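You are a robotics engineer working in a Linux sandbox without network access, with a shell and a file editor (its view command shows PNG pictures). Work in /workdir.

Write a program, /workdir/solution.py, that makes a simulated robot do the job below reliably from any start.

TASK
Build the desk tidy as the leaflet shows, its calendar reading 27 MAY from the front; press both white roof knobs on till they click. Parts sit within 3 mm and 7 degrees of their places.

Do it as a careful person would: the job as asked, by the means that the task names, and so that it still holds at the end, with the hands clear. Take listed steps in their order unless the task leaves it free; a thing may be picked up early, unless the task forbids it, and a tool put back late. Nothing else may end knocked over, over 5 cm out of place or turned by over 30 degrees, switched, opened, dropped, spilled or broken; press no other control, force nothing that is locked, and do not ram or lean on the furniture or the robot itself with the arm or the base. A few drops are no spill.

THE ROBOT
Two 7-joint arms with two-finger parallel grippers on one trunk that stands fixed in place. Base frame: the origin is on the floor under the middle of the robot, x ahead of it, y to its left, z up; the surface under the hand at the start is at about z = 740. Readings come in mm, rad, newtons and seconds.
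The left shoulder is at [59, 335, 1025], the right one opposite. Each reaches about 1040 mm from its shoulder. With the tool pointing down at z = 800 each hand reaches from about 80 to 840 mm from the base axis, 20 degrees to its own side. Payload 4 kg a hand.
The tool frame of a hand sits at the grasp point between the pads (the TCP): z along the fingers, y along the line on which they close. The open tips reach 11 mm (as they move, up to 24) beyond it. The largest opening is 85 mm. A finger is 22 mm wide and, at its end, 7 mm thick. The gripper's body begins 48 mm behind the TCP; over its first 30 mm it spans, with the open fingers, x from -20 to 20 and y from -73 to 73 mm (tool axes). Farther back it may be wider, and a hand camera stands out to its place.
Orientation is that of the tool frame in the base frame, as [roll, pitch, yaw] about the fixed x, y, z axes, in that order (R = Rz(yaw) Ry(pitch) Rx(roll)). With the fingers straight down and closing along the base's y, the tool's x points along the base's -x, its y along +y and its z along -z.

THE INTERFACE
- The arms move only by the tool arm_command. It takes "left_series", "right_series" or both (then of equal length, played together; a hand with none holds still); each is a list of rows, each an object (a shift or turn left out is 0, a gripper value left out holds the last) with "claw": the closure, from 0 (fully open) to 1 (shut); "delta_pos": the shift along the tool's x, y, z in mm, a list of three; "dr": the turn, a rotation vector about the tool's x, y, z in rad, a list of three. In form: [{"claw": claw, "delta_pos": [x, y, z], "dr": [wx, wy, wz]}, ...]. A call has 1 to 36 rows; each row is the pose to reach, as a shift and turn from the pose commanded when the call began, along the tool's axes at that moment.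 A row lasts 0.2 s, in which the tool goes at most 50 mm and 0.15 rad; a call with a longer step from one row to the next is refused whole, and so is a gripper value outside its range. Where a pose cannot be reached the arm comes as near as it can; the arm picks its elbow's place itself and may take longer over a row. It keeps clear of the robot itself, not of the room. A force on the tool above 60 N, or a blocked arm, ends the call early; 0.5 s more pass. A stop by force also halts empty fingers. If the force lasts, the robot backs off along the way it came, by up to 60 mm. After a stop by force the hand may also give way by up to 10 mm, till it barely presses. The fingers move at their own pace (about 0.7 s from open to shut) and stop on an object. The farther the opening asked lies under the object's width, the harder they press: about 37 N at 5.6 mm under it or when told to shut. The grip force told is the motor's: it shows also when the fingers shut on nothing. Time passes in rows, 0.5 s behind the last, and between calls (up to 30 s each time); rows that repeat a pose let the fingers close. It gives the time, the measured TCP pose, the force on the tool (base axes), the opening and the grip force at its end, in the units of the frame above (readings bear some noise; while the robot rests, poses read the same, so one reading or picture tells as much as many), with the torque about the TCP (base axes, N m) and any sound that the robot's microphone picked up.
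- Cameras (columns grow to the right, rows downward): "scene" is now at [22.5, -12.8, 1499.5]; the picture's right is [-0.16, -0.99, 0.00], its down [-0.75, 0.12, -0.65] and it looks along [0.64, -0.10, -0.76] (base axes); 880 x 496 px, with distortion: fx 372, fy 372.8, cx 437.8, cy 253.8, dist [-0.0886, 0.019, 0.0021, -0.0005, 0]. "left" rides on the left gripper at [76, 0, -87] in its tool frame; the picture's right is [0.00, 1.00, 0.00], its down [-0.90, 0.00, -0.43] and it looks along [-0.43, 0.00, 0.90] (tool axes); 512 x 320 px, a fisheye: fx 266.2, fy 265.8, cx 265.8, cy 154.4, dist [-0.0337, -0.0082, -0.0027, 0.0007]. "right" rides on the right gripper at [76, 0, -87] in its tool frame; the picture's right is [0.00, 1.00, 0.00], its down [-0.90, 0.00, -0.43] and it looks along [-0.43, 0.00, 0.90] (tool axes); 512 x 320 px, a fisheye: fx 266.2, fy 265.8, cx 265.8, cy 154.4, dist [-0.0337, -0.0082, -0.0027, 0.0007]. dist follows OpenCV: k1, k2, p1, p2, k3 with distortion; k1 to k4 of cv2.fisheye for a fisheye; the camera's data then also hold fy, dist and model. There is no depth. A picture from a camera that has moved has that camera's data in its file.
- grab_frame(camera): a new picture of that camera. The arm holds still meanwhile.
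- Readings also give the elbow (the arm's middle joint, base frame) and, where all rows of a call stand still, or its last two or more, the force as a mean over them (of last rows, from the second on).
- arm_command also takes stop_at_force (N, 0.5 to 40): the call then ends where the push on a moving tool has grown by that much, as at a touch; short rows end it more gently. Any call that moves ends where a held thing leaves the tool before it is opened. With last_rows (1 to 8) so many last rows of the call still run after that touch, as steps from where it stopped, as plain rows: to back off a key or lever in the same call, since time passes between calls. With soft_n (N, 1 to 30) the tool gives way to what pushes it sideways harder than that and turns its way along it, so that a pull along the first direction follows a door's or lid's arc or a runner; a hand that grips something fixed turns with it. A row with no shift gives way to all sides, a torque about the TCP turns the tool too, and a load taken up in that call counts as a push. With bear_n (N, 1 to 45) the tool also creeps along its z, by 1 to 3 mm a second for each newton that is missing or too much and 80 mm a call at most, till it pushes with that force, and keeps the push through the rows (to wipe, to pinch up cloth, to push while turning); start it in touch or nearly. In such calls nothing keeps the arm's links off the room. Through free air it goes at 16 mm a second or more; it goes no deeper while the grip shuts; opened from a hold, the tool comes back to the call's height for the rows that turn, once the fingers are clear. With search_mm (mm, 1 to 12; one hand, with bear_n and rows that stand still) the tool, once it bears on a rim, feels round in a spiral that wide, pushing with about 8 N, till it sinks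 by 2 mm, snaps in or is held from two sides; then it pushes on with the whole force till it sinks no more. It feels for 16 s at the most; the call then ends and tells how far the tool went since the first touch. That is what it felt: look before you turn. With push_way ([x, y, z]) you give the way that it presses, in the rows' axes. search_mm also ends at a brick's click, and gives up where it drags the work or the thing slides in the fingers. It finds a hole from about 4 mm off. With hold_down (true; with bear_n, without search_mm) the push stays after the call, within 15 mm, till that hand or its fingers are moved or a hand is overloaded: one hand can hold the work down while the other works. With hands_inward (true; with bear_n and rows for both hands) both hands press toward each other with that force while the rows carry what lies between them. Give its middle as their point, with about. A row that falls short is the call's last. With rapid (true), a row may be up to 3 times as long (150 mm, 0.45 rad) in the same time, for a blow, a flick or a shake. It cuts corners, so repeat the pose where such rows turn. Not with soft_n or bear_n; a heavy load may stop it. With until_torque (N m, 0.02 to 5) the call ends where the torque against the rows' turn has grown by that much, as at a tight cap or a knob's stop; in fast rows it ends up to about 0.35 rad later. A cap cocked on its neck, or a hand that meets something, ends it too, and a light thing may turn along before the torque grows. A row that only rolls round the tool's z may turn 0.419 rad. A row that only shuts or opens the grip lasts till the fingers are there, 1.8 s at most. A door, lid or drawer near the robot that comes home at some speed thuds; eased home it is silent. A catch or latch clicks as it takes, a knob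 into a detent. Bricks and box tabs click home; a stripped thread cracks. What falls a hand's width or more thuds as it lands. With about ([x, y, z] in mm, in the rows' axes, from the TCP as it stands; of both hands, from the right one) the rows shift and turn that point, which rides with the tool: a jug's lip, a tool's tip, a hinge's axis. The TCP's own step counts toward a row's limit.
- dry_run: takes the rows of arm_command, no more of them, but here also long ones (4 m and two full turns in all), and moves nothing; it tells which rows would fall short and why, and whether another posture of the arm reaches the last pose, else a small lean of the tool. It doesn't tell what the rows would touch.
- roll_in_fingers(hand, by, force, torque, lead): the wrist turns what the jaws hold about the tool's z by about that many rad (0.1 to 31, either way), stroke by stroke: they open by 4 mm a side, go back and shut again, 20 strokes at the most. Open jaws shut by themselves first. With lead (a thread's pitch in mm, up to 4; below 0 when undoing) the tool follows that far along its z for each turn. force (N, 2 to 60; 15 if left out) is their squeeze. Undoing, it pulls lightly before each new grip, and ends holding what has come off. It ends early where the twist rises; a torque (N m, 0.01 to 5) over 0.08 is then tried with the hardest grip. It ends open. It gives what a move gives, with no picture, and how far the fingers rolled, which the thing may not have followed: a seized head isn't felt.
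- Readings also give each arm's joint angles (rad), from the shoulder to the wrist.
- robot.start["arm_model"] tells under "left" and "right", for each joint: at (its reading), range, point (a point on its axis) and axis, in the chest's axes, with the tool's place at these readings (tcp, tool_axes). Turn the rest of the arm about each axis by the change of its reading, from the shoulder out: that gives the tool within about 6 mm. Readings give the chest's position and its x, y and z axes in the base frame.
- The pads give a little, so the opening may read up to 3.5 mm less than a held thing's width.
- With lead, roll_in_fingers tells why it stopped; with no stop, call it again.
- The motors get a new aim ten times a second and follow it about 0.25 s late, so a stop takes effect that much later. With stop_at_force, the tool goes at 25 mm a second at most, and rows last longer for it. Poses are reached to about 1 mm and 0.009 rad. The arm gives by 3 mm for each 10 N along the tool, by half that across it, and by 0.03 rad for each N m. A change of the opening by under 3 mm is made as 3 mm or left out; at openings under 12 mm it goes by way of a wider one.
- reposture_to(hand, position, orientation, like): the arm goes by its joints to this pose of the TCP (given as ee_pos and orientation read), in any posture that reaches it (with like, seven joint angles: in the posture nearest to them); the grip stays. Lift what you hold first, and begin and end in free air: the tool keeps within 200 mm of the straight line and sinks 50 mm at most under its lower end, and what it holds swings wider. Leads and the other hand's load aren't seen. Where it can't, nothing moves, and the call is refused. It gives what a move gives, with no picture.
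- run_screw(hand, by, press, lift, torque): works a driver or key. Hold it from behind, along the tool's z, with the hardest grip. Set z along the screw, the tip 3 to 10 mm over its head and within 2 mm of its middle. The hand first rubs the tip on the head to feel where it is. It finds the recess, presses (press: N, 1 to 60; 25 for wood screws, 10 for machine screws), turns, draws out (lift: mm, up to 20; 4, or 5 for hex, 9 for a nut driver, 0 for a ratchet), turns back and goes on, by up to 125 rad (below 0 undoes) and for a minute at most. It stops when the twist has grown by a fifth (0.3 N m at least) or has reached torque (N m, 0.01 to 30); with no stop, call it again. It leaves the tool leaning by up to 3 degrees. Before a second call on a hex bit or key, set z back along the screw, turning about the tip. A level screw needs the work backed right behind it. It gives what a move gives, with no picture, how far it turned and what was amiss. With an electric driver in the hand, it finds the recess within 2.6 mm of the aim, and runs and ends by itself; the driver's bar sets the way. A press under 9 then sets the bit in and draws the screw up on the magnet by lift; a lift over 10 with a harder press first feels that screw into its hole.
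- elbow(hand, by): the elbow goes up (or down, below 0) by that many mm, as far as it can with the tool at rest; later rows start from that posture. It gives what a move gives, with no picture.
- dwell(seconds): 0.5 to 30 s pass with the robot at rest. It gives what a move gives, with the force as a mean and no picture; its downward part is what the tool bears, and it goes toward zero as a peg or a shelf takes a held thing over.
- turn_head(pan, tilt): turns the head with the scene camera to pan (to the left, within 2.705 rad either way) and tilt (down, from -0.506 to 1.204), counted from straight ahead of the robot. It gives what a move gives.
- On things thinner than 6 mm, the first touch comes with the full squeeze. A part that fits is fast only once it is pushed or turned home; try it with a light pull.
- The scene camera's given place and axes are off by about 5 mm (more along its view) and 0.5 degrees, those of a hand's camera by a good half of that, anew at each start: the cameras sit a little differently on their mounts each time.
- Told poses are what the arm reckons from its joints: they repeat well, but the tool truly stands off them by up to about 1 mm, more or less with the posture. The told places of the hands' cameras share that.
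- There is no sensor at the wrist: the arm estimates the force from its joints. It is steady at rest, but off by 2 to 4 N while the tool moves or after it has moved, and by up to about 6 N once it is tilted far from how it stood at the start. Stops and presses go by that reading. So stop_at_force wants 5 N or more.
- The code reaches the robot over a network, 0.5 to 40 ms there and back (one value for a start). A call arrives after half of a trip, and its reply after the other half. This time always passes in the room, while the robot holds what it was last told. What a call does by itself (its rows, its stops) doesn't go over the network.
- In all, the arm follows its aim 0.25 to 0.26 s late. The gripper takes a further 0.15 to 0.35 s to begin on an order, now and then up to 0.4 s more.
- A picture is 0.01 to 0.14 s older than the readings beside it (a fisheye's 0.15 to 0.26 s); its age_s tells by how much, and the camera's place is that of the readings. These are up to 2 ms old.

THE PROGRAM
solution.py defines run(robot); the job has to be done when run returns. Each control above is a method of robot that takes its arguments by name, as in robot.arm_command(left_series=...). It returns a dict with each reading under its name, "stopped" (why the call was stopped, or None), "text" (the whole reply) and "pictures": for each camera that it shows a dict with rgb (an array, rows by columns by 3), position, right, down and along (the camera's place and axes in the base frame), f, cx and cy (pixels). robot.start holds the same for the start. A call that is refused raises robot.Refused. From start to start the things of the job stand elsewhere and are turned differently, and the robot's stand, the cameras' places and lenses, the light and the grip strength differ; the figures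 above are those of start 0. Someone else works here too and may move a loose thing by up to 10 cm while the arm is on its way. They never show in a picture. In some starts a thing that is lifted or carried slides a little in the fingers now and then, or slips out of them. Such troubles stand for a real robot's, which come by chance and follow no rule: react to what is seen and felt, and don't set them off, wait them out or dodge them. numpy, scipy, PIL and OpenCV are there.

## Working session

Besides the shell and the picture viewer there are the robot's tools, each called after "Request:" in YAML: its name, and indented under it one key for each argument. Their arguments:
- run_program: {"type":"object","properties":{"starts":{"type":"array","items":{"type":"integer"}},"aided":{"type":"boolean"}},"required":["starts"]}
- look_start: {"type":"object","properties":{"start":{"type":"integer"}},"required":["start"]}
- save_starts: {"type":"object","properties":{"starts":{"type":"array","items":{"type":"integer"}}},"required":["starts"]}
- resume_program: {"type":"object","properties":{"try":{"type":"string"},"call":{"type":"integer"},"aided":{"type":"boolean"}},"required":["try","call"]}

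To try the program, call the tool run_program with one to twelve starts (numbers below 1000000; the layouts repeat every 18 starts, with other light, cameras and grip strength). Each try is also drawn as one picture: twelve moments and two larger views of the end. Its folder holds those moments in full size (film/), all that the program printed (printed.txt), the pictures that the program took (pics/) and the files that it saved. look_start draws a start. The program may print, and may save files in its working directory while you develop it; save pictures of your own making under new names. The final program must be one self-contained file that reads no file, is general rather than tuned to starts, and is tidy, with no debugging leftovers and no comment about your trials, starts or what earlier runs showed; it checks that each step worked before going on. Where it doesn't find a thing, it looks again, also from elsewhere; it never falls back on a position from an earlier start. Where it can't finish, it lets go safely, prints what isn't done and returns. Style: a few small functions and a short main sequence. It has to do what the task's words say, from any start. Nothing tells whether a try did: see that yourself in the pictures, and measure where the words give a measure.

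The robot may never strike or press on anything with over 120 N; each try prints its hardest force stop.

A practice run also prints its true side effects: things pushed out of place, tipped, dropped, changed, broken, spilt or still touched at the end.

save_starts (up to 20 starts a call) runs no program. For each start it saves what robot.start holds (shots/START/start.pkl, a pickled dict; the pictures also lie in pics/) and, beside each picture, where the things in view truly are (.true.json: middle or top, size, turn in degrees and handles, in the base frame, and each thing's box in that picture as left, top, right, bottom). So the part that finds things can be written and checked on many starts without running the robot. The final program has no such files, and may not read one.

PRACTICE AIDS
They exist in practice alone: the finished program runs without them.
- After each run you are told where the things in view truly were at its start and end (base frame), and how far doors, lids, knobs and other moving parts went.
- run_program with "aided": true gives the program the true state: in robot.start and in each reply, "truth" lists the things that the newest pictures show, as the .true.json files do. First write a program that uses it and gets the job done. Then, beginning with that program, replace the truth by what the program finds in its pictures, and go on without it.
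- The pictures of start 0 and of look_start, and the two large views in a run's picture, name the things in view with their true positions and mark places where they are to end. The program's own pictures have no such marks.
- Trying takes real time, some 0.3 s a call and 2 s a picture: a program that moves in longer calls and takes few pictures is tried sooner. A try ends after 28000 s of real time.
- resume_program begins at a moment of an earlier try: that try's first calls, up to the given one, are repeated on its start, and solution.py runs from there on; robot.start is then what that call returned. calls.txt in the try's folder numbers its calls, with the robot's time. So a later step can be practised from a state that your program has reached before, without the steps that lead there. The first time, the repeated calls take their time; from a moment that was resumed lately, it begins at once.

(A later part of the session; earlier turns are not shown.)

View /tmp/m0.png

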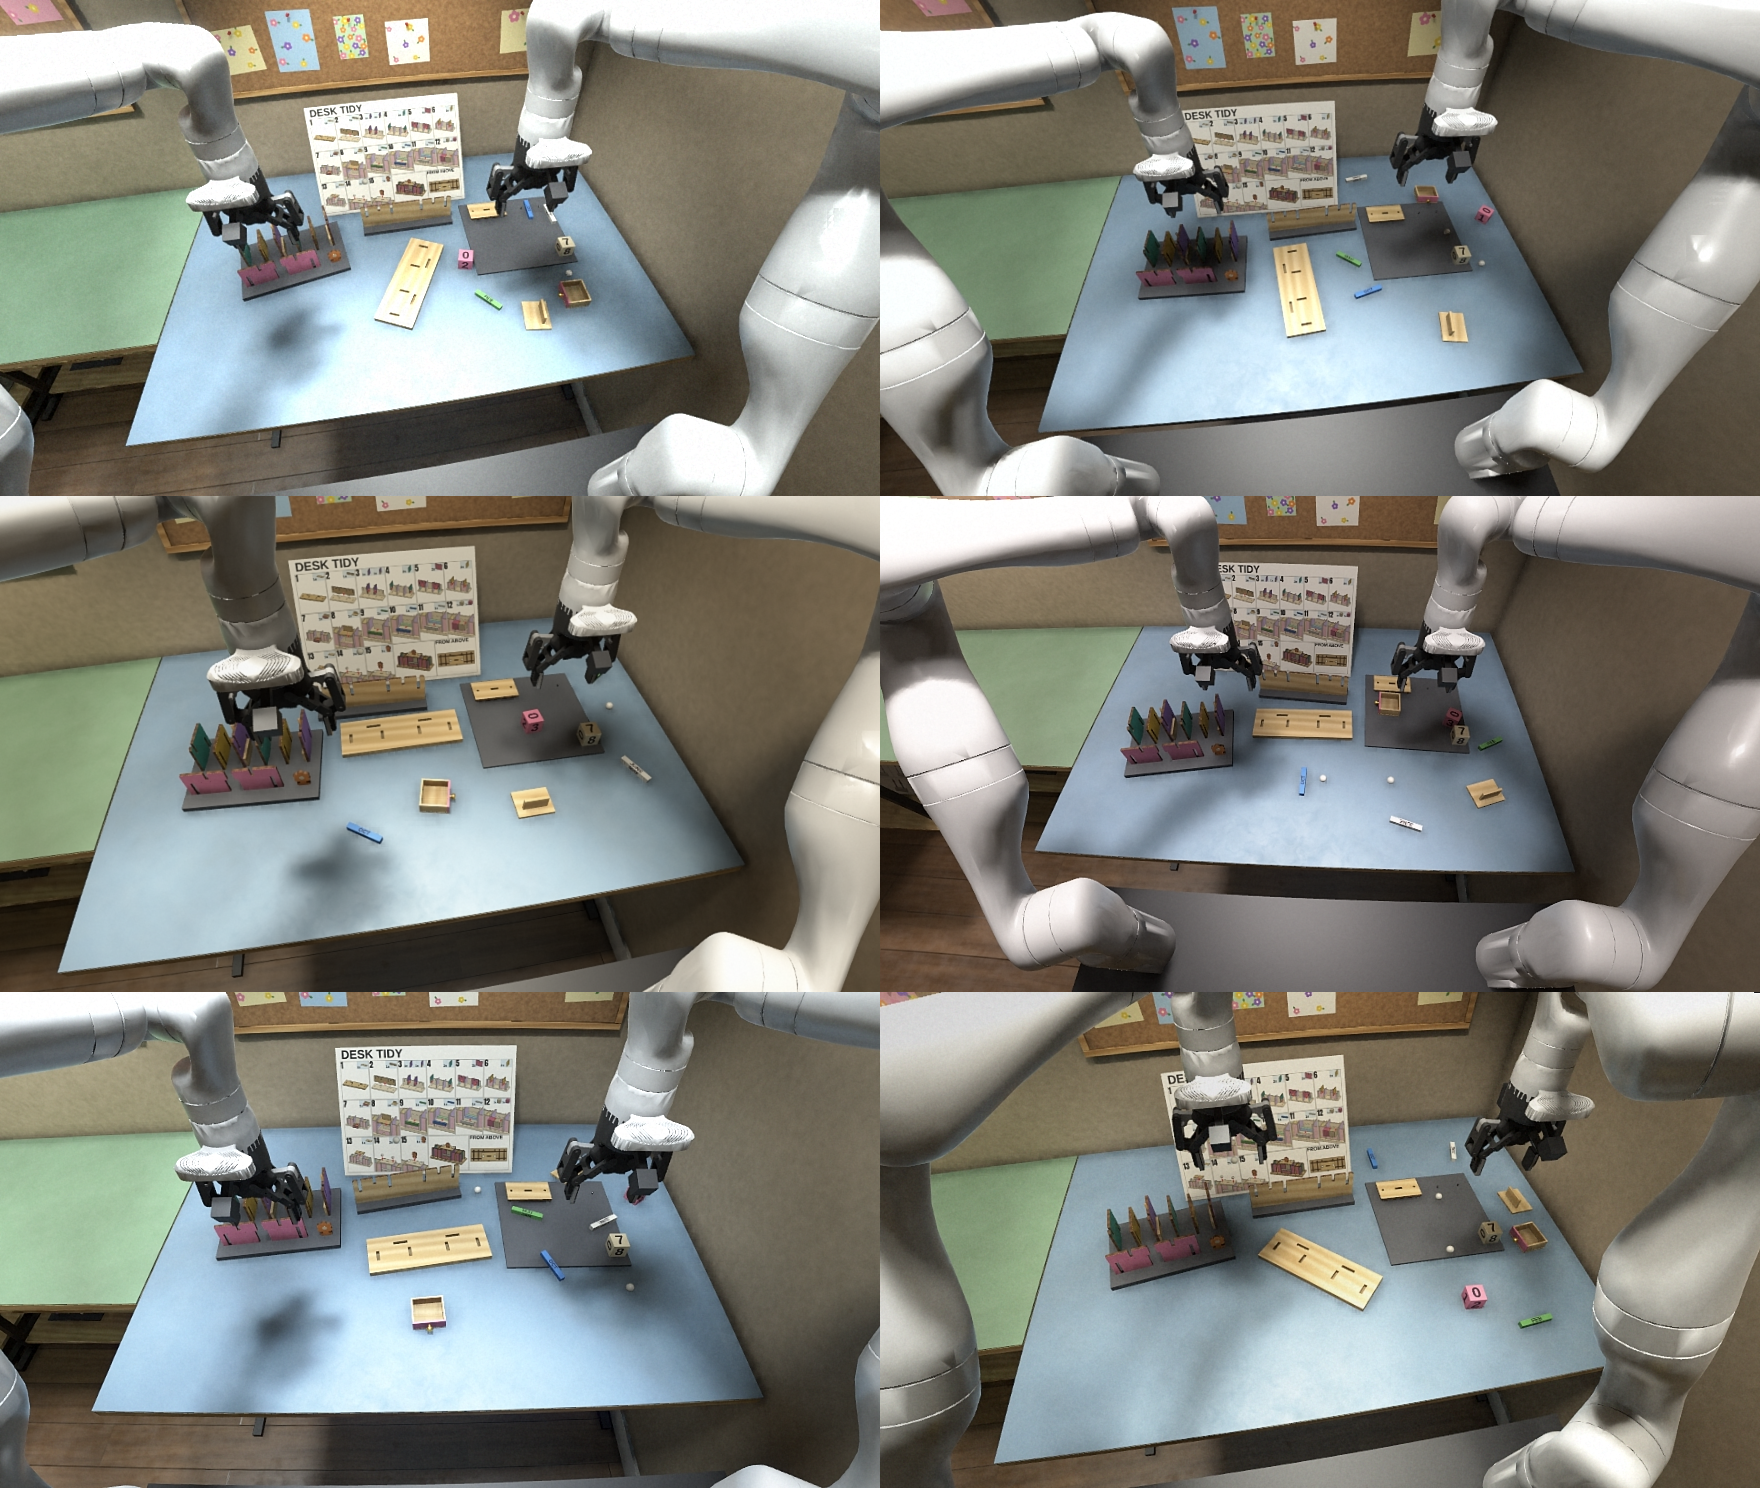

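View /tmp/m1.png

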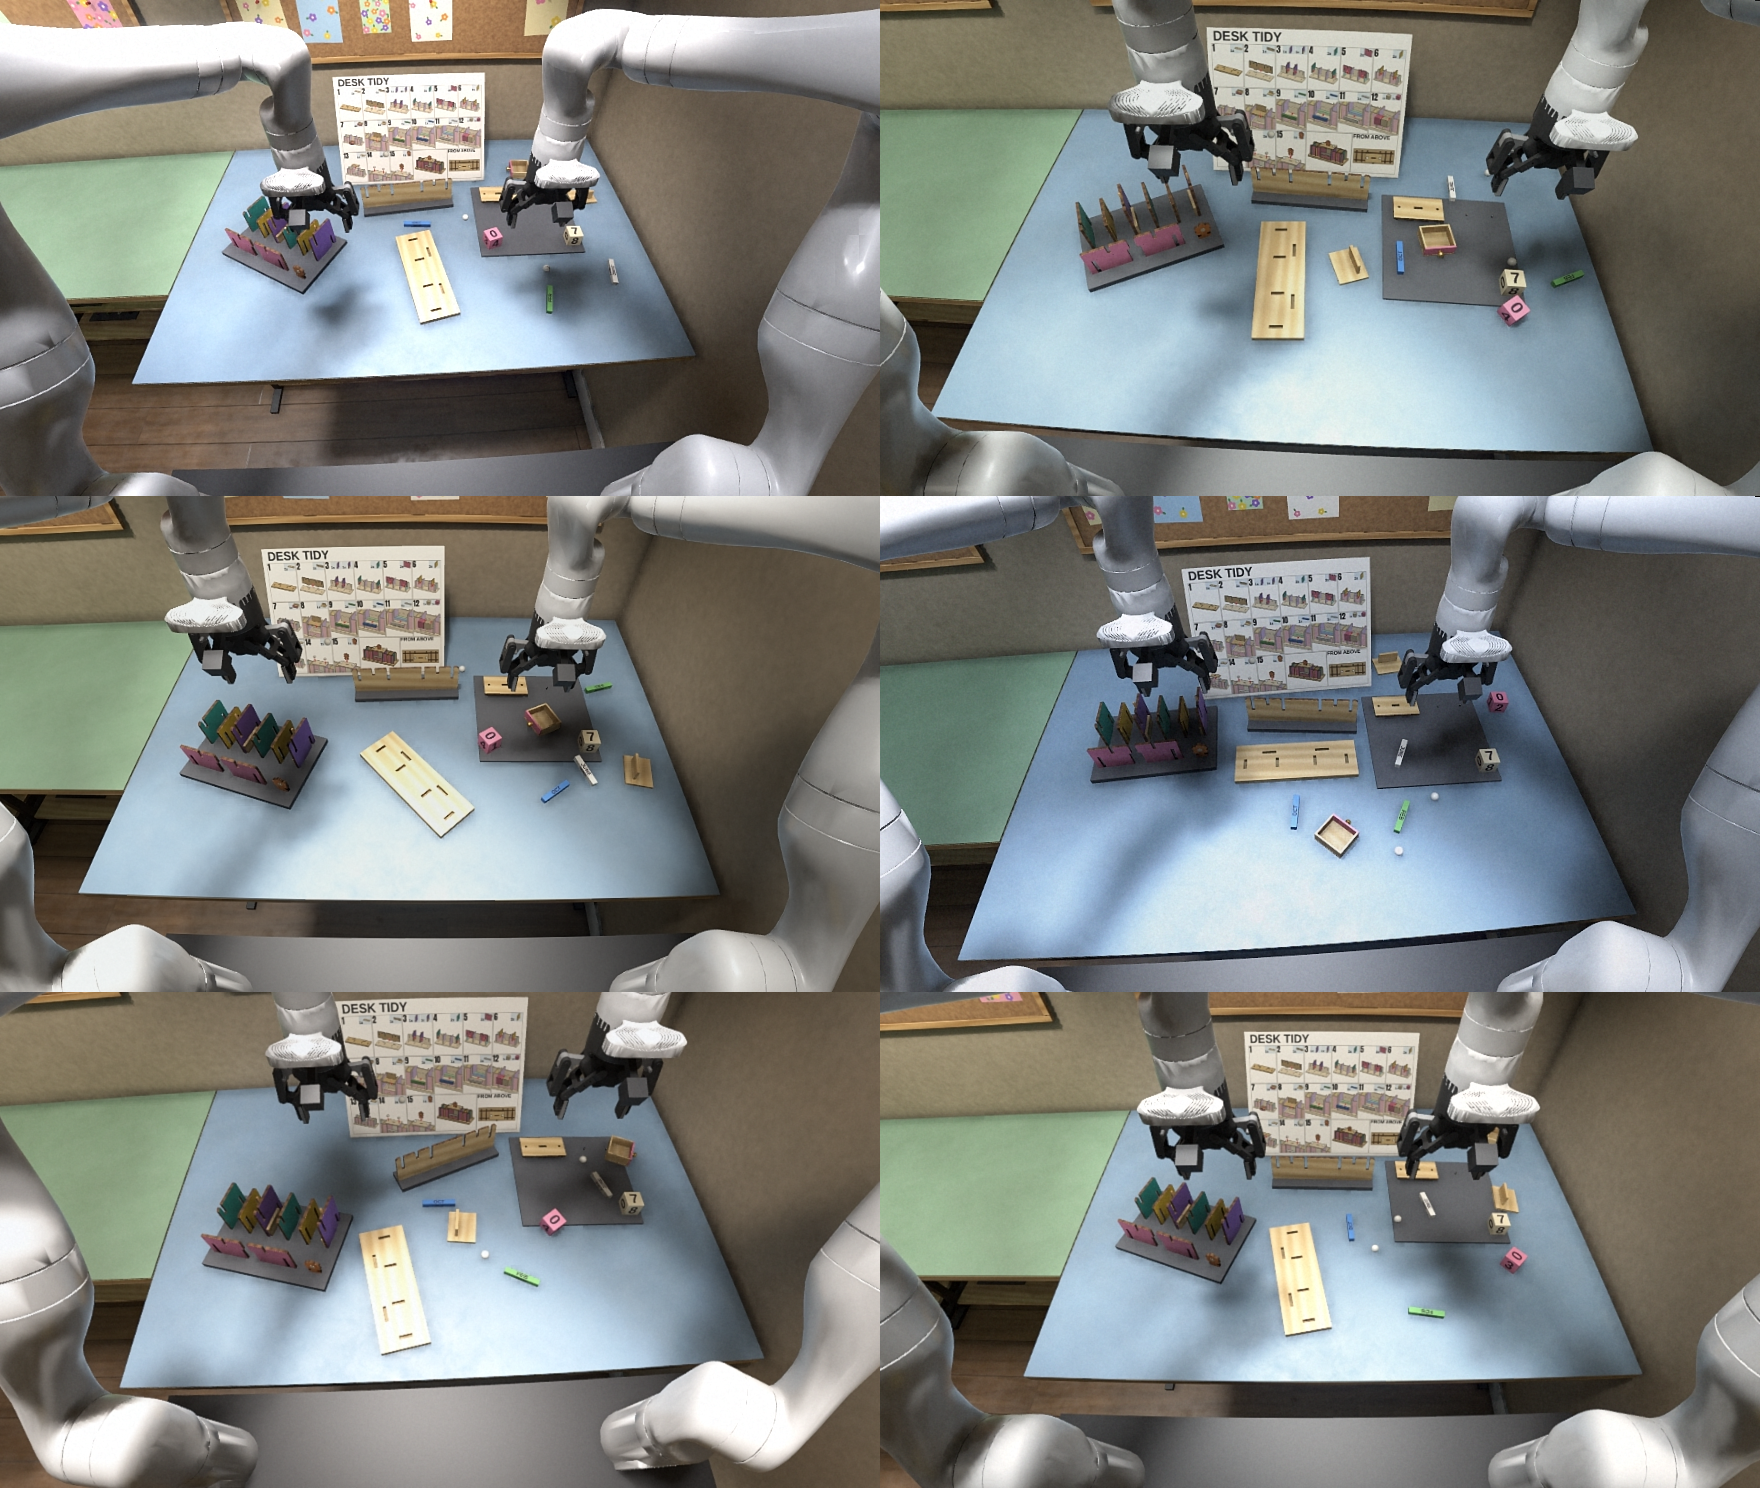

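View /tmp/m2.png

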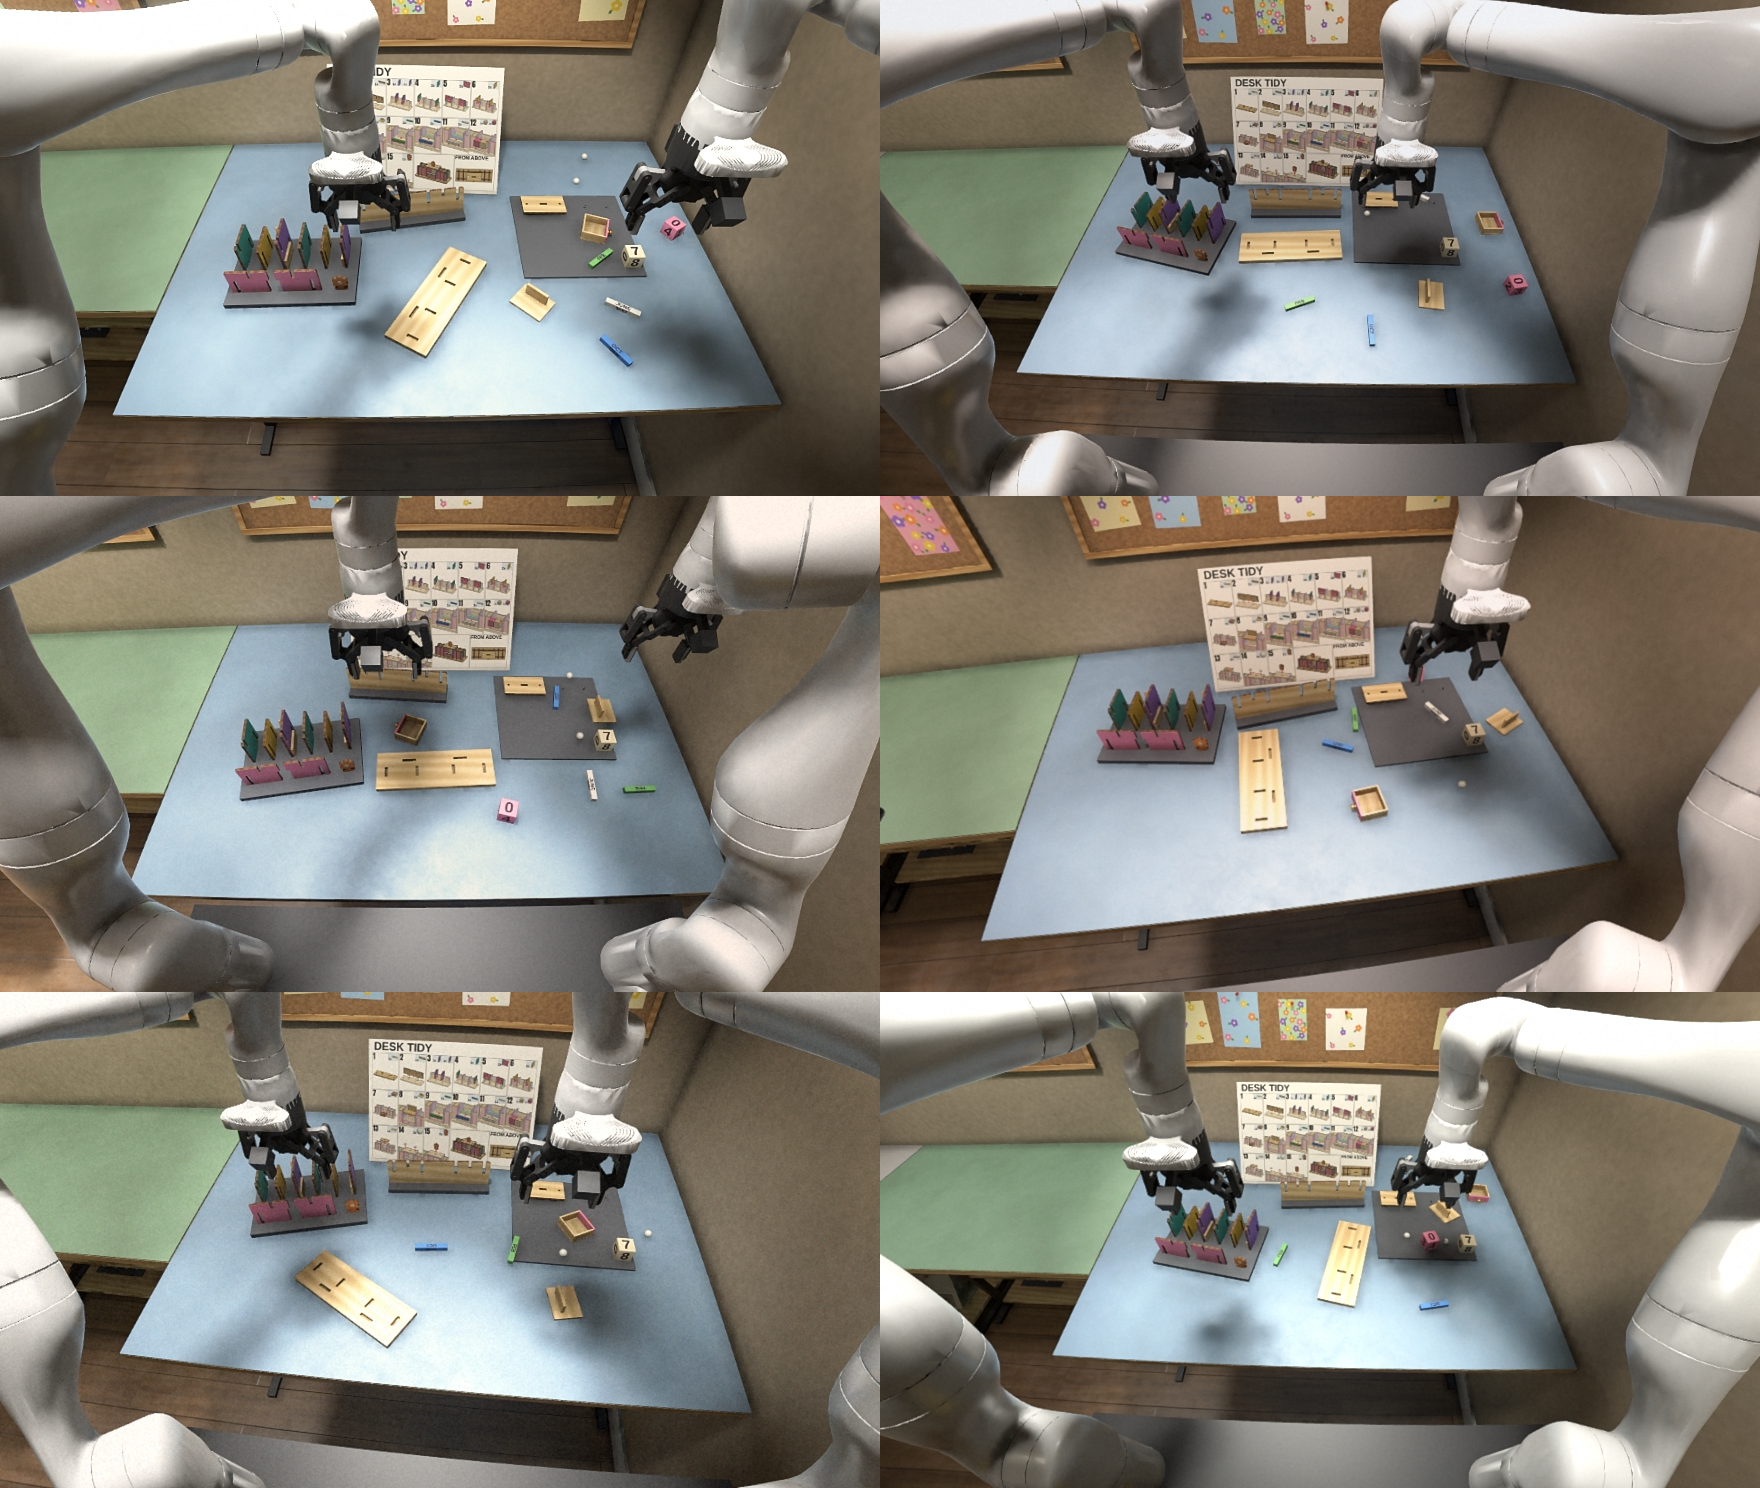

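```bash
mkdir -p /workdir/dev && cd /workdir/dev && cat > lib0.py <<'EOF'
import numpy as np, cv2, pickle, time
from scipy.spatial.transform import Rotation as Rot

def unit(v):
    v=np.asarray(v,float); return v/np.linalg.norm(v)
class Cam:
    def __init__(s,p):
        s.rgb=p.get('rgb'); s.pos=np.array(p['position'],float)
        R=np.array([p['right'],p['down'],p['along']],float).T
        u,_,vt=np.linalg.svd(R); s.R=u@vt
        s.fx=p['f']; s.fy=p.get('fy',p['f']); s.cx=p['cx']; s.cy=p['cy']; s.dist=np.array(p['dist'],float); s.fish=p['model']=='fisheye'
        s.K=np.array([[s.fx,0,s.cx],[0,s.fy,s.cy],[0,0,1.]])
    def project(s,P):
        q=(np.asarray(P,float)-s.pos)@s.R
        x,y,z=q[...,0],q[...,1],q[...,2]
        d=s.dist
        if s.fish:
            r=np.hypot(x,y)+1e-12; t=np.arctan2(r,z); t2=t*t
            k=t*(1+t2*(d[0]+t2*(d[1]+t2*(d[2]+t2*d[3]))))/r
            a,b=x*k,y*k
        else:
            z=np.maximum(z,1e-6);x=x/z;y=y/z;r2=np.minimum(x*x+y*y,4);k=1+r2*(d[0]+r2*(d[1]+r2*d[4]))
            a=x*k+2*d[2]*x*y+d[3]*(r2+2*x*x); b=y*k+d[2]*(r2+2*y*y)+2*d[3]*x*y
        return np.stack([a*s.fx+s.cx,b*s.fy+s.cy],-1)
    def ray(s,uv):
        uv=np.asarray(uv,float).reshape(-1,1,2)
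        if s.fish: n=cv2.fisheye.undistortPoints(uv,s.K,s.dist[:4])
        else: n=cv2.undistortPointsIter(uv,s.K,s.dist,None,None,(3,30,1e-8))
        n=n.reshape(-1,2); d=np.c_[n,np.ones(len(n))]@s.R.T
        return d/np.linalg.norm(d,axis=1,keepdims=True)
    def on_z(s,uv,z):
        d=s.ray(uv); return s.pos+d*((z-s.pos[2])/d[:,2])[:,None]
def frame(z,y):
    z=unit(z); y=np.asarray(y,float); y=unit(y-z*(y@z)); return np.c_[np.cross(y,z),y,z]
CAM_AT=np.array([76.,0,-87]); CAM_R=np.array([[0,1,0],[-.9026,0,-.4305],[-.4305,0,.9026]]).T
class Bot:
    def __init__(s,robot):
        s.r=robot; s.last=dict(robot.start); s.cmd={h:s.pose(h) for h in ('left','right')}
    def pose(s,h):
        return np.array(s.last[h+'_ee_pos'],float),Rot.from_euler('xyz',s.last[h+'_orientation']).as_matrix()
    def upd(s,r):
        s.last.update(r); return r
    def go(s,h,p,R=None,claw=None,step=45,turn=.14,hold=0,**kw):
        p0,R0=s.cmd[h]; R=R0 if R is None else R; p=np.array(p,float)
        rv=Rot.from_matrix(R0.T@R).as_rotvec()
        n=int(max(1,np.ceil(np.linalg.norm(p-p0)/step),np.ceil(np.linalg.norm(rv)/turn)))
        poses=[(p0+(p-p0)*(i+1)/n,R0@Rot.from_rotvec(rv*(i+1)/n).as_matrix()) for i in range(n)]+[(p,R)]*hold
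        while poses:
            part,poses=poses[:36],poses[36:]
            p0,R0=s.cmd[h]
            rows=[dict(delta_pos=(R0.T@(a-p0)).tolist(),dr=Rot.from_matrix(R0.T@b).as_rotvec().tolist()) for a,b in part]
            if claw is not None:
                for r in rows: r['claw']=claw
            r=s.upd(s.r.arm_command(**{h+'_series':rows},**kw))
            s.cmd[h]=part[-1]
            if r['stopped']:
                print('stopped',r['stopped']); s.cmd[h]=s.pose(h); break
        a,b=s.pose(h)
        e=np.linalg.norm(a-p); 
        if e>3: print('short',h,np.round(p),np.round(a-p,1),r['text'][-300:]); s.cmd[h]=s.pose(h)
        return r
    def cam_to(s,h,pos,along,right):
        z=unit(along); x=np.array(right,float); x=unit(x-z*(x@z)); Rc=np.c_[x,np.cross(z,x),z]
        R=Rc@CAM_R.T; u,_,vt=np.linalg.svd(R); R=u@vt
        return s.go(h,np.array(pos)-R@CAM_AT,R)
    def pic(s,c):
        r=s.upd(s.r.grab_frame(camera=c)); return r['pictures'][c]
EOF
python -c "
from lib0 import *
s=pickle.load(open('../shots/4/start.pkl','rb'))
c=Cam(s['pictures']['scene'])
print(c.pos)
B=c.on_z([[345,181],[512,179]],740);print(B)
d=c.ray([[335,56],[516,53]])
for x in (0,40,60,80,100): print(x,c.pos+d*((B[:,0]+x-c.pos[0])/d[:,0])[:,None])
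print(s['text'])
"; cat ../shots/4/pics/000_scene.true.json
```

```text
[  22.    -1.5 1497.4]
[[ 869.26049764  217.67234764  740.        ]
 [ 868.41971666 -206.38024544  740.        ]]
0 [[ 869.26049764  186.24542495 1071.39884111]
 [ 868.41971666 -173.00914784 1074.01627673]]
40 [[ 909.26049764  195.1090708  1051.28690811]
 [ 908.41971666 -181.11430629 1054.00806024]]
60 [[ 929.26049764  199.54089373 1041.23094162]
 [ 928.41971666 -185.16688551 1044.003952  ]]
80 [[ 949.26049764  203.97271666 1031.17497512]
 [ 948.41971666 -189.21946473 1033.99984376]]
100 [[ 969.26049764  208.40453958 1021.11900862]
 [ 968.41971666 -193.27204395 1023.99573551]]
time_s: 0.0
left_ee_pos: [479.8, 255.3, 1014.1]
left_orientation: [-3.141, 0.0, -3.141]
left_contact_force: [0.0, 0.0, 0.0]
left_wrist_torque: [0.0, 0.0, 0.0]
left_grip_width: 85.0
left_grasp_force: 0.0
left_joint angles: [-0.145, 0.347, -0.442, 1.576, 0.154, 1.251, 2.819]
left_elbow: [198.1, 356.1, 1421.0]
right_ee_pos: [485.3, -246.4, 1045.9]
right_orientation: [3.141, 0.003, -3.142]
right_contact_force: [0.0, 0.0, 0.0]
right_wrist_torque: [0.0, 0.0, 0.0]
right_grip_width: 85.0
right_grasp_force: 0.0
right_joint angles: [-0.457, 0.482, -1.025, 1.47, 0.414, 1.417, 2.564]
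right_elbow: [227.0, -420.9, 1399.9]
chest position: [0.0, 0.0, 1025.0]
chest axes: [[1.0, 0.0004, 0.0], [-0.0004, 1.0, 0.0], [0.0, 0.0, 1.0]]
head pan, tilt: [-0.019, 0.895]
{"time_s": 0.0, "things": [{"name": "desk tidy base", "centre": [624.0, 13.0, 746.0], "size": [260.0, 92.0, 13.0], "yaw": -81.0, "tilt": 0, "foot_top_z": [740.0, 753.0], "box": [366, 232, 492, 284]}, {"name": "tidy back wall", "centre": [786.0, 60.0, 783.0], "size": [247.0, 6.0, 78.0], "yaw": -78.0, "tilt": 0, "foot_top_z": [744.0, 822.0], "box": [352, 172, 460, 211]}, {"name": "tall inner wall", "centre": [744.0, 372.0, 798.0], "size": [12.0, 76.0, 108.0], "yaw": -84.0, "tilt": 0, "foot_top_z": [744.0, 852.0], "box": [260, 196, 278, 227]}, {"name": "tall inner wall", "centre": [759.0, 246.0, 798.0], "size": [12.0, 76.0, 108.0], "yaw": -84.0, "tilt": 0, "foot_top_z": [744.0, 852.0], "box": [320, 175, 331, 224]}, {"name": "end wall", "centre": [734.0, 462.0, 783.0], "size": [6.0, 76.0, 78.0], "yaw": -84.0, "tilt": 0, "foot_top_z": [744.0, 822.0]}, {"name": "end wall", "centre": [749.0, 331.0, 783.0], "size": [6.0, 76.0, 78.0], "yaw": -84.0, "tilt": 0, "foot_top_z": [744.0, 822.0], "box": [283, 193, 290, 225]}, {"name": "front panel", "centre": [646.0, 421.0, 779.0], "size": [86.0, 6.0, 70.0], "yaw": 96.0, "tilt": 0, "foot_top_z": [744.0, 814.0], "box": [214, 229, 260, 254]}, {"name": "front panel", "centre": [658.0, 322.0, 779.0], "size": [86.0, 6.0, 70.0], "yaw": -84.0, "tilt": 0, "foot_top_z": [744.0, 814.0], "box": [261, 224, 308, 249]}, {"name": "pen divider", "centre": [754.0, 287.0, 779.0], "size": [6.0, 76.0, 70.0], "yaw": -84.0, "tilt": 0, "foot_top_z": [744.0, 814.0], "box": [304, 184, 314, 226]}, {"name": "pen divider", "centre": [739.0, 418.0, 779.0], "size": [6.0, 76.0, 70.0], "yaw": -84.0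, "tilt": 0, "foot_top_z": [744.0, 814.0], "box": [242, 206, 258, 230]}, {"name": "little drawer", "centre": [458.0, 14.0, 752.0], "size": [63.0, 68.0, 24.0], "yaw": -85.0, "tilt": 0, "foot_top_z": [740.0, 764.0], "box": [411, 303, 446, 340]}, {"name": "calendar shelf", "centre": [861.0, -344.0, 761.0], "size": [74.0, 59.0, 34.0], "yaw": 125.0, "tilt": 5, "foot_top_z": [740.0, 781.0], "box": [550, 177, 583, 193]}, {"name": "green month bar", "centre": [720.0, -215.0, 752.0], "size": [72.0, 12.0, 12.0], "yaw": -112.0, "tilt": 0, "foot_top_z": [746.0, 758.0], "box": [511, 214, 543, 229]}, {"name": "blue month bar", "centre": [571.0, -247.0, 752.0], "size": [72.0, 12.0, 12.0], "yaw": -152.0, "tilt": 10, "foot_top_z": [740.0, 763.0], "box": [540, 258, 565, 289]}, {"name": "white month bar", "centre": [689.0, -387.0, 752.0], "size": [72.0, 12.0, 12.0], "yaw": 116.0, "tilt": 0, "foot_top_z": [746.0, 758.0], "box": [589, 222, 618, 240]}, {"name": "pink date cube", "centre": [777.0, -490.0, 758.0], "size": [36.0, 36.0, 36.0], "yaw": -145.0, "tilt": 0, "foot_top_z": [740.0, 776.0], "box": [623, 194, 646, 214]}]}
```

```bash
cd /workdir && cat dev/lib0.py > solution.py && cat >> solution.py <<'EOF'
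def run(robot):
    b=Bot(robot)
    print(robot.start.keys()); 
    if 'truth' in robot.start: print(robot.start['truth'])
    O=np.array([869,6,740.]); up=unit([104,0,278.]); n=np.array([up[2],0,-up[0]])
    b.go('left',[400,450,1100])
    for v,deg in ((225,21),(140,21),(55,36)):
        al=np.array([np.cos(np.radians(deg)),0,-np.sin(np.radians(deg))])
        ys=[-170,-102,-34,34,102,170]
        if v==140: ys=ys[::-1]
        for y in ys:
            t=O+up*v+[0,y,0]
            b.cam_to('right',t-al*(158 if deg<30 else 175),al,[0,1,0])
            b.pic('right')
    b.go('right',[600,0,1000])
EOF
```

```text
(no output)
```

Request:
run_program:
  starts: [4]
  aided: true

```text
start 4: the program ran to its end; ended at 29 s after 38 calls; force stops 0; side effects: none; picture: runs/003_start4/film.png
truly, at the start (base frame, mm): desk tidy base middle [624.0, 13.0, 746.0], turned -81.0 degrees; tidy back wall middle [786.0, 60.0, 783.0], turned -78.0 degrees; tall inner wall middle [744.0, 372.0, 798.0], turned -84.0 degrees; tall inner wall middle [759.0, 246.0, 798.0], turned -84.0 degrees; end wall middle [734.0, 462.0, 783.0], turned -84.0 degrees; end wall middle [749.0, 331.0, 783.0], turned -84.0 degrees; front panel middle [646.0, 421.0, 779.0], turned 96.0 degrees; front panel middle [658.0, 322.0, 779.0], turned -84.0 degrees; pen divider middle [754.0, 287.0, 779.0], turned -84.0 degrees; pen divider middle [739.0, 418.0, 779.0], turned -84.0 degrees; little drawer middle [458.0, 14.0, 752.0], turned -85.0 degrees; calendar shelf middle [861.0, -344.0, 761.0], turned 125.0 degrees; green month bar middle [720.0, -215.0, 752.0], turned -112.0 degrees; blue month bar middle [571.0, -247.0, 752.0], turned -152.0 degrees; white month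 bar middle [689.0, -387.0, 752.0], turned 116.0 degrees; pink date cube middle [777.0, -490.0, 758.0], turned -145.0 degrees
truly, at the end (base frame, mm): desk tidy base middle [624.0, 13.0, 746.0], turned -81.0 degrees; tidy back wall middle [786.0, 60.0, 783.0], turned -78.0 degrees; tall inner wall middle [744.0, 372.0, 798.0], turned -84.0 degrees; tall inner wall middle [759.0, 246.0, 798.0], turned -84.0 degrees; end wall middle [734.0, 462.0, 783.0], turned -84.0 degrees; end wall middle [749.0, 331.0, 783.0], turned -84.0 degrees; front panel middle [646.0, 421.0, 779.0], turned 96.0 degrees; front panel middle [658.0, 322.0, 779.0], turned -84.0 degrees; pen divider middle [754.0, 287.0, 779.0], turned -84.0 degrees; pen divider middle [739.0, 418.0, 779.0], turned -84.0 degrees; little drawer middle [458.0, 14.0, 752.0], turned -85.0 degrees; calendar shelf middle [861.0, -344.0, 761.0], turned 125.0 degrees; green month bar middle [720.0, -215.0, 752.0], turned -112.0 degrees; blue month bar middle [571.0, -247.0, 752.0], turned -152.0 degrees; white month bar middle [689.0, -387.0, 752.0], turned 116.0 degrees; pink date cube middle [777.0, -490.0, 758.0], turned -145.0 degrees
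1.0]]
head pan, tilt: [-0.019, 0.895]
short right [915. 108. 997.] [  -1.5 -131.3   -1.3] r as the arm can: row 1 (row 1: joint 4 at its end (1 is at the shoulder); short by 29.0 mm and 0.0 rad)
right joints allow a turn about the tool's z of: [5.585, -0.349]
chest position: [0.0, 0.0, 1025.0]
chest axes: [[1.0, 0.0, 0.0], [0.0, 1.0, 0.0], [0.0, 0.0, 1.0]]
head pan, tilt: [-0.019, 0.895]
short right [915. 176. 997.] [  -2.9 -190.9   -0.4] r as the arm can: row 1 (row 1: joint 4 at its end (1 is at the shoulder); short by 31.0 mm and 0.0 rad)
right joints allow a turn about the tool's z of: [5.585, -0.349]
chest position: [0.0, 0.0, 1025.0]
chest axes: [[1.0, 0.0, 0.0], [0.0, 1.0, 0.0], [0.0, 0.0, 1.0]]
head pan, tilt: [-0.019, 0.895]
short right [886. 176. 917.] [  21.5 -172.8   70.6] as the arm can: row 1 (row 1: joint 4 at its end (1 is at the shoulder); short by 22.0 mm and 0.017 rad)
right joints allow a turn about the tool's z of: [5.585, -0.349]
chest position: [0.0, 0.0, 1025.0]
chest axes: [[1.0, 0.0, 0.0], [0.0, 1.0, 0.0], [0.0, 0.0, 1.0]]
head pan, tilt: [-0.019, 0.895]
short right [886. 108. 917.] [ 17.  -88.   58.7] r as the arm can: row 1 (row 1: joint 4 at its end (1 is at the shoulder); short by 22.0 mm and 0.0 rad)
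right joints allow a turn about the tool's z of: [5.585, -0.524]
chest position: [0.0, 0.0, 1025.0]
chest axes: [[1.0, 0.0, 0.0], [0.0, 1.0, 0.0], [0.0, 0.0, 1.0]]
head pan, tilt: [-0.019, 0.895]
short right [855.  40. 854.] [ -1.9 -29.9  -1.2] r as the arm can: row 2 (row 2: joint 4 at its end (1 is at the shoulder); short by 29.0 mm and 0.0 rad)
right joints allow a turn about the tool's z of: [5.585, -0.349]
chest position: [0.0, 0.0, 1025.0]
chest axes: [[1.0, 0.0, 0.0], [0.0, 1.0, 0.0], [0.0, 0.0, 1.0]]
head pan, tilt: [-0.019, 0.895]
short right [855. 108. 854.] [ -3.4 -93.3  -1.2] r as the arm can: row 1 (row 1: joint 4 at its end (1 is at the shoulder); short by 28.0 mm and 0.0 rad)
right joints allow a turn about the tool's z of: [5.585, -0.349]
chest position: [0.0, 0.0, 1025.0]
chest axes: [[1.0, 0.0, 0.0], [0.0, 1.0, 0.0], [0.0, 0.0, 1.0]]
head pan, tilt: [-0.019, 0.895]
short right [855. 176. 854.] [  -4.6 -156.    -2.4] r as the arm can: row 1 (row 1: joint 4 at its end (1 is at the shoulder); short by 36.0 mm and 0.0 rad)
right joints allow a turn about the tool's z of: [5.585, -0.349]
chest position: [0.0, 0.0, 1025.0]
chest axes: [[1.0, 0.0, 0.0], [0.0, 1.0, 0.0], [0.0, 0.0, 1.0]]
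head pan, tilt: [-0.019, 0.895]
```

```bash
cd /workdir; ls runs/003_start4 runs/003_start4/pics | tr '\n' ' '; head -c 600 runs/003_start4/calls.txt; python - <<'EOF'
import cv2,glob,numpy as np
fs=sorted(glob.glob('runs/003_start4/pics/*right.png'))
ims=[cv2.imread(f)[::-1,::-1] for f in fs[-18:]]
cv2.imwrite('/tmp/a.png',np.vstack([np.hstack([ims[i] for i in r]) for r in ((3,2,1),(8,9,10),(14,13,12))]))
EOF
```

```text
runs/003_start4: calls.txt film film.png pics printed.txt solution.py  runs/003_start4/pics: 000_left.json 000_left.png 000_right.json 000_right.png 000_scene.json 000_scene.png 003_right.json 003_right.png 006_right.json 006_right.png 008_right.json 008_right.png 010_right.json 010_right.png 012_right.json 012_right.png 015_right.json 015_right.png 017_right.json 017_right.png 019_right.json 019_right.png 021_right.json 021_right.png 024_right.json 024_right.png 026_right.json 026_right.png 028_right.json 028_right.png 030_right.json 030_right.png 032_right.json 032_right.png 035_right.json 035_right.png 037_right.json 037_right.png 039_right.json 039_right.png 041_right.json 041_right.png 1 2.3 s arm_command
2 4.8 s arm_command
3 4.8 s grab_frame
4 6.5 s arm_command
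5 6.5 s grab_frame
6 8.4 s arm_command
7 8.4 s grab_frame
8 9.3 s arm_command
9 9.3 s grab_frame
10 10.2 s arm_command
11 10.2 s grab_frame
12 11.5 s arm_command
13 11.6 s grab_frame
14 13.2 s arm_command
15 13.2 s grab_frame
16 14.2 s arm_command
17 14.2 s grab_frame
18 16.0 s arm_command
19 16.0 s grab_frame
20 16.9 s arm_command
21 16.9 s grab_frame
22 18.0 s arm_command
23 18.1 s grab_frame
24 19.1 s arm_command
25 19.1 s grab_frame
26 20.1 s arm_command
27 20.1 s grab_frame
28 21.8 s arm_command
29 21.8 s grab_
```

View /tmp/a.png

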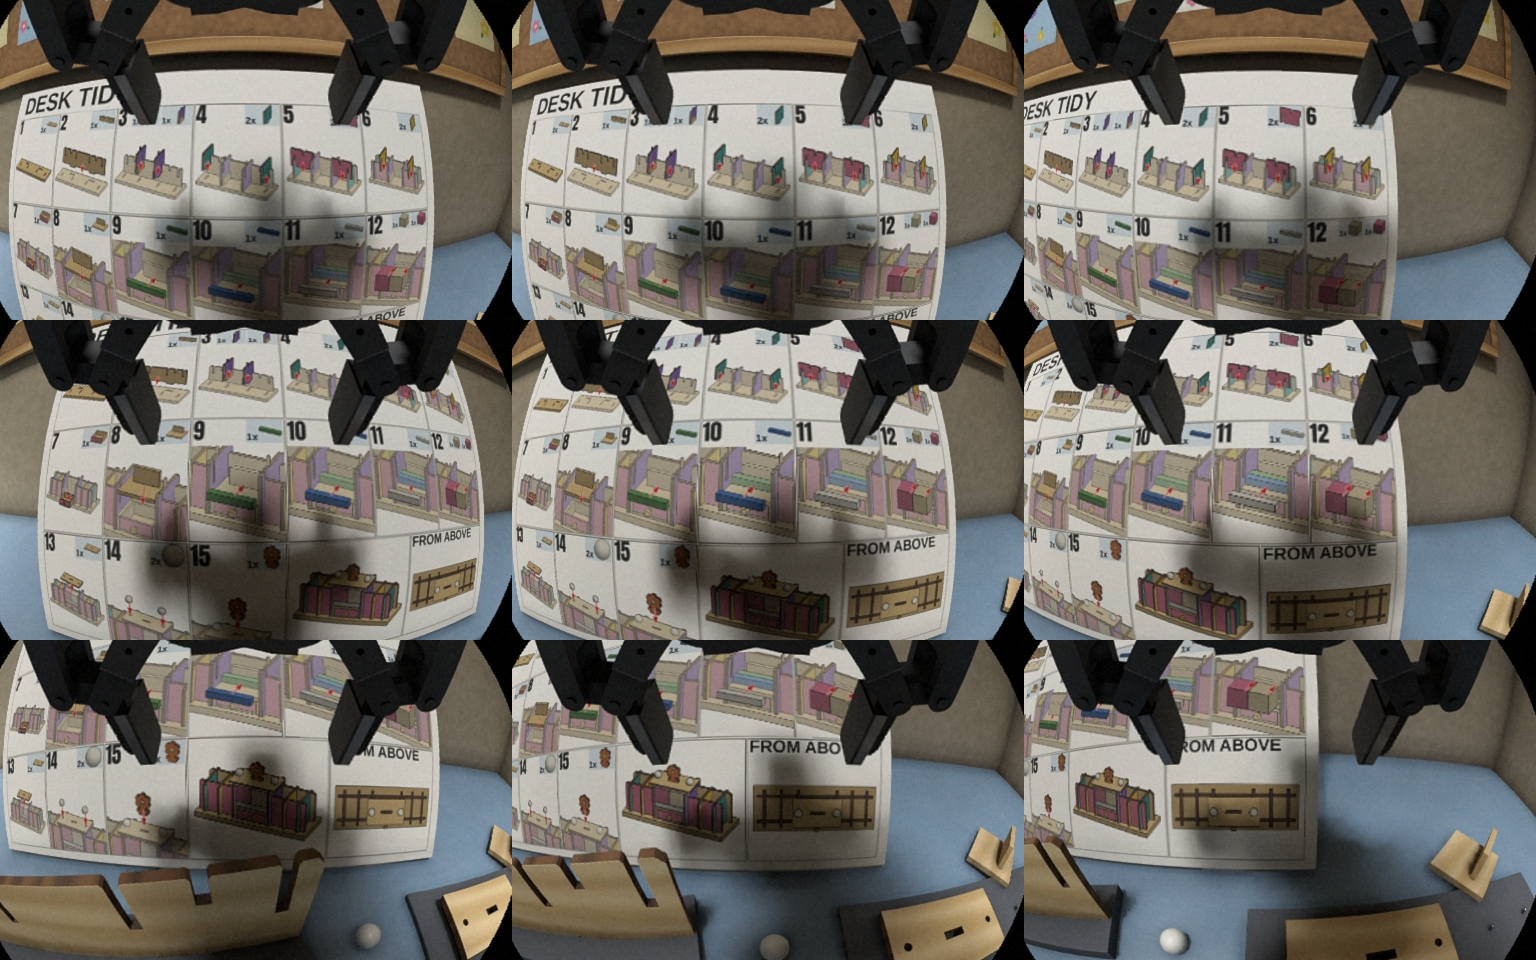

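```bash
cd /workdir/dev; cat > util.py <<'EOF'
import sys,json,glob,os
sys.path.insert(0,'/workdir/dev')
from lib0 import *
def load(f):
    j=json.load(open(f[:-4]+'.json')); j['rgb']=cv2.imread(f)[...,::-1].copy(); return Cam(j)
def tri(cams,uvs):
    A=np.zeros((3,3));b=np.zeros(3)
    for c,uv in zip(cams,uvs):
        d=c.ray(uv)[0];M=np.eye(3)-np.outer(d,d);A+=M;b+=M@c.pos
    P=np.linalg.solve(A,b)
    return P,max(np.linalg.norm(c.project(P)-uv) for c,uv in zip(cams,uvs))
def rect(c,O,ex,ey,w,h,s,interp=cv2.INTER_CUBIC):
    u,v=np.meshgrid(np.arange(int(w*s))/s,np.arange(int(h*s))/s)
    P=np.array(O)+u[...,None]*np.array(ex)+v[...,None]*np.array(ey)
    m=c.project(P).astype(np.float32)
    return cv2.remap(c.rgb,m[...,0],m[...,1],interp),m
def save(f,im): cv2.imwrite(f,np.ascontiguousarray(np.clip(im,0,255).astype(np.uint8)[...,::-1]))
EOF
python - <<'EOF'
from util import *
fs=sorted(glob.glob('../runs/003_start4/pics/*right.png'))[-18:]
cs=[load(f) for f in fs]
sift=cv2.SIFT_create(); P=[]
for a,b in ((0,1),(1,2),(9,10),(10,11),(12,13),(13,14),(1,10),(9,2),(10,13)):
    ka,da=sift.detectAndCompute(cs[a].rgb,None);kb,db=sift.detectAndCompute(cs[b].rgb,None)
    for m,n in cv2.BFMatcher().knnMatch(da,db,k=2):
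        if m.distance<.7*n.distance:
            p,e=tri([cs[a],cs[b]],[ka[m.queryIdx].pt,kb[m.trainIdx].pt])
            if e<.7 and 860<p[0]<1000 and abs(p[1])<200 and 760<p[2]<1020: P.append(p)
P=np.array(P);k=np.ones(len(P),bool)
for t in (20,10,5,3,2):
    A=np.c_[P[:,1],P[:,2]-740,np.ones(len(P))];w=np.linalg.lstsq(A[k],P[k,0],rcond=None)[0];k=abs(A@w-P[:,0])<t
print(w,k.sum(),len(P))
EOF
```

```text
[-2.02482338e-02  5.54687662e-01  8.66752193e+02] 277 419
```

```bash
cd /workdir/dev; python - <<'EOF'
from util import *
c=load('../shots/1/pics/000_scene.png')
print(c.on_z([[317,217],[457,203]],740), c.on_z([[455,101]],996))
c=load('../shots/7/pics/000_scene.png')
print(c.on_z([[335,178],[519,178]],740), c.on_z([[326,28],[532,34]],996))
EOF
```

```text
[[ 744.67583438  280.48137966  740.        ]
 [ 757.09530466 -143.25281655  740.        ]] [[ 896.9604174  -146.22128777  996.        ]]
[[ 740.18974787  271.17728916  740.        ]
 [ 759.58526805 -145.49037818  740.        ]] [[ 925.54455596  279.74714214  996.        ]
 [ 920.66669375 -146.9976317   996.        ]]
```

```bash
cd /workdir && cat dev/lib0.py > solution.py && cat >> solution.py <<'EOF'
def run(robot):
    b=Bot(robot)
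    O=np.array([751,68,740.]); ey=unit([-12,423,0]); ex=np.cross(ey,[0,0,1]); up=ex*.487+np.array([0,0,.873])
    for h,o,ys in (('right','left',[-170,-102,-34]),('left','right',[170,102,34])):
        b.go(o,[400,450 if o=='left' else -400,1100])
        for v,deg in ((225,34),(135,34),(50,46)):
            al=ex*np.cos(np.radians(deg))+np.array([0,0,-np.sin(np.radians(deg))])
            for y in ys:
                t=O+up*v+ey*y
                for d in (-9,9):
                    b.cam_to(h,t-al*(137 if deg<40 else 150)+ey*d+up*d*.3,al,ey)
                    b.pic(h)
            ys=ys[::-1]
        b.go(h,[600,0,1050])
EOF
```

```text
(no output)
```

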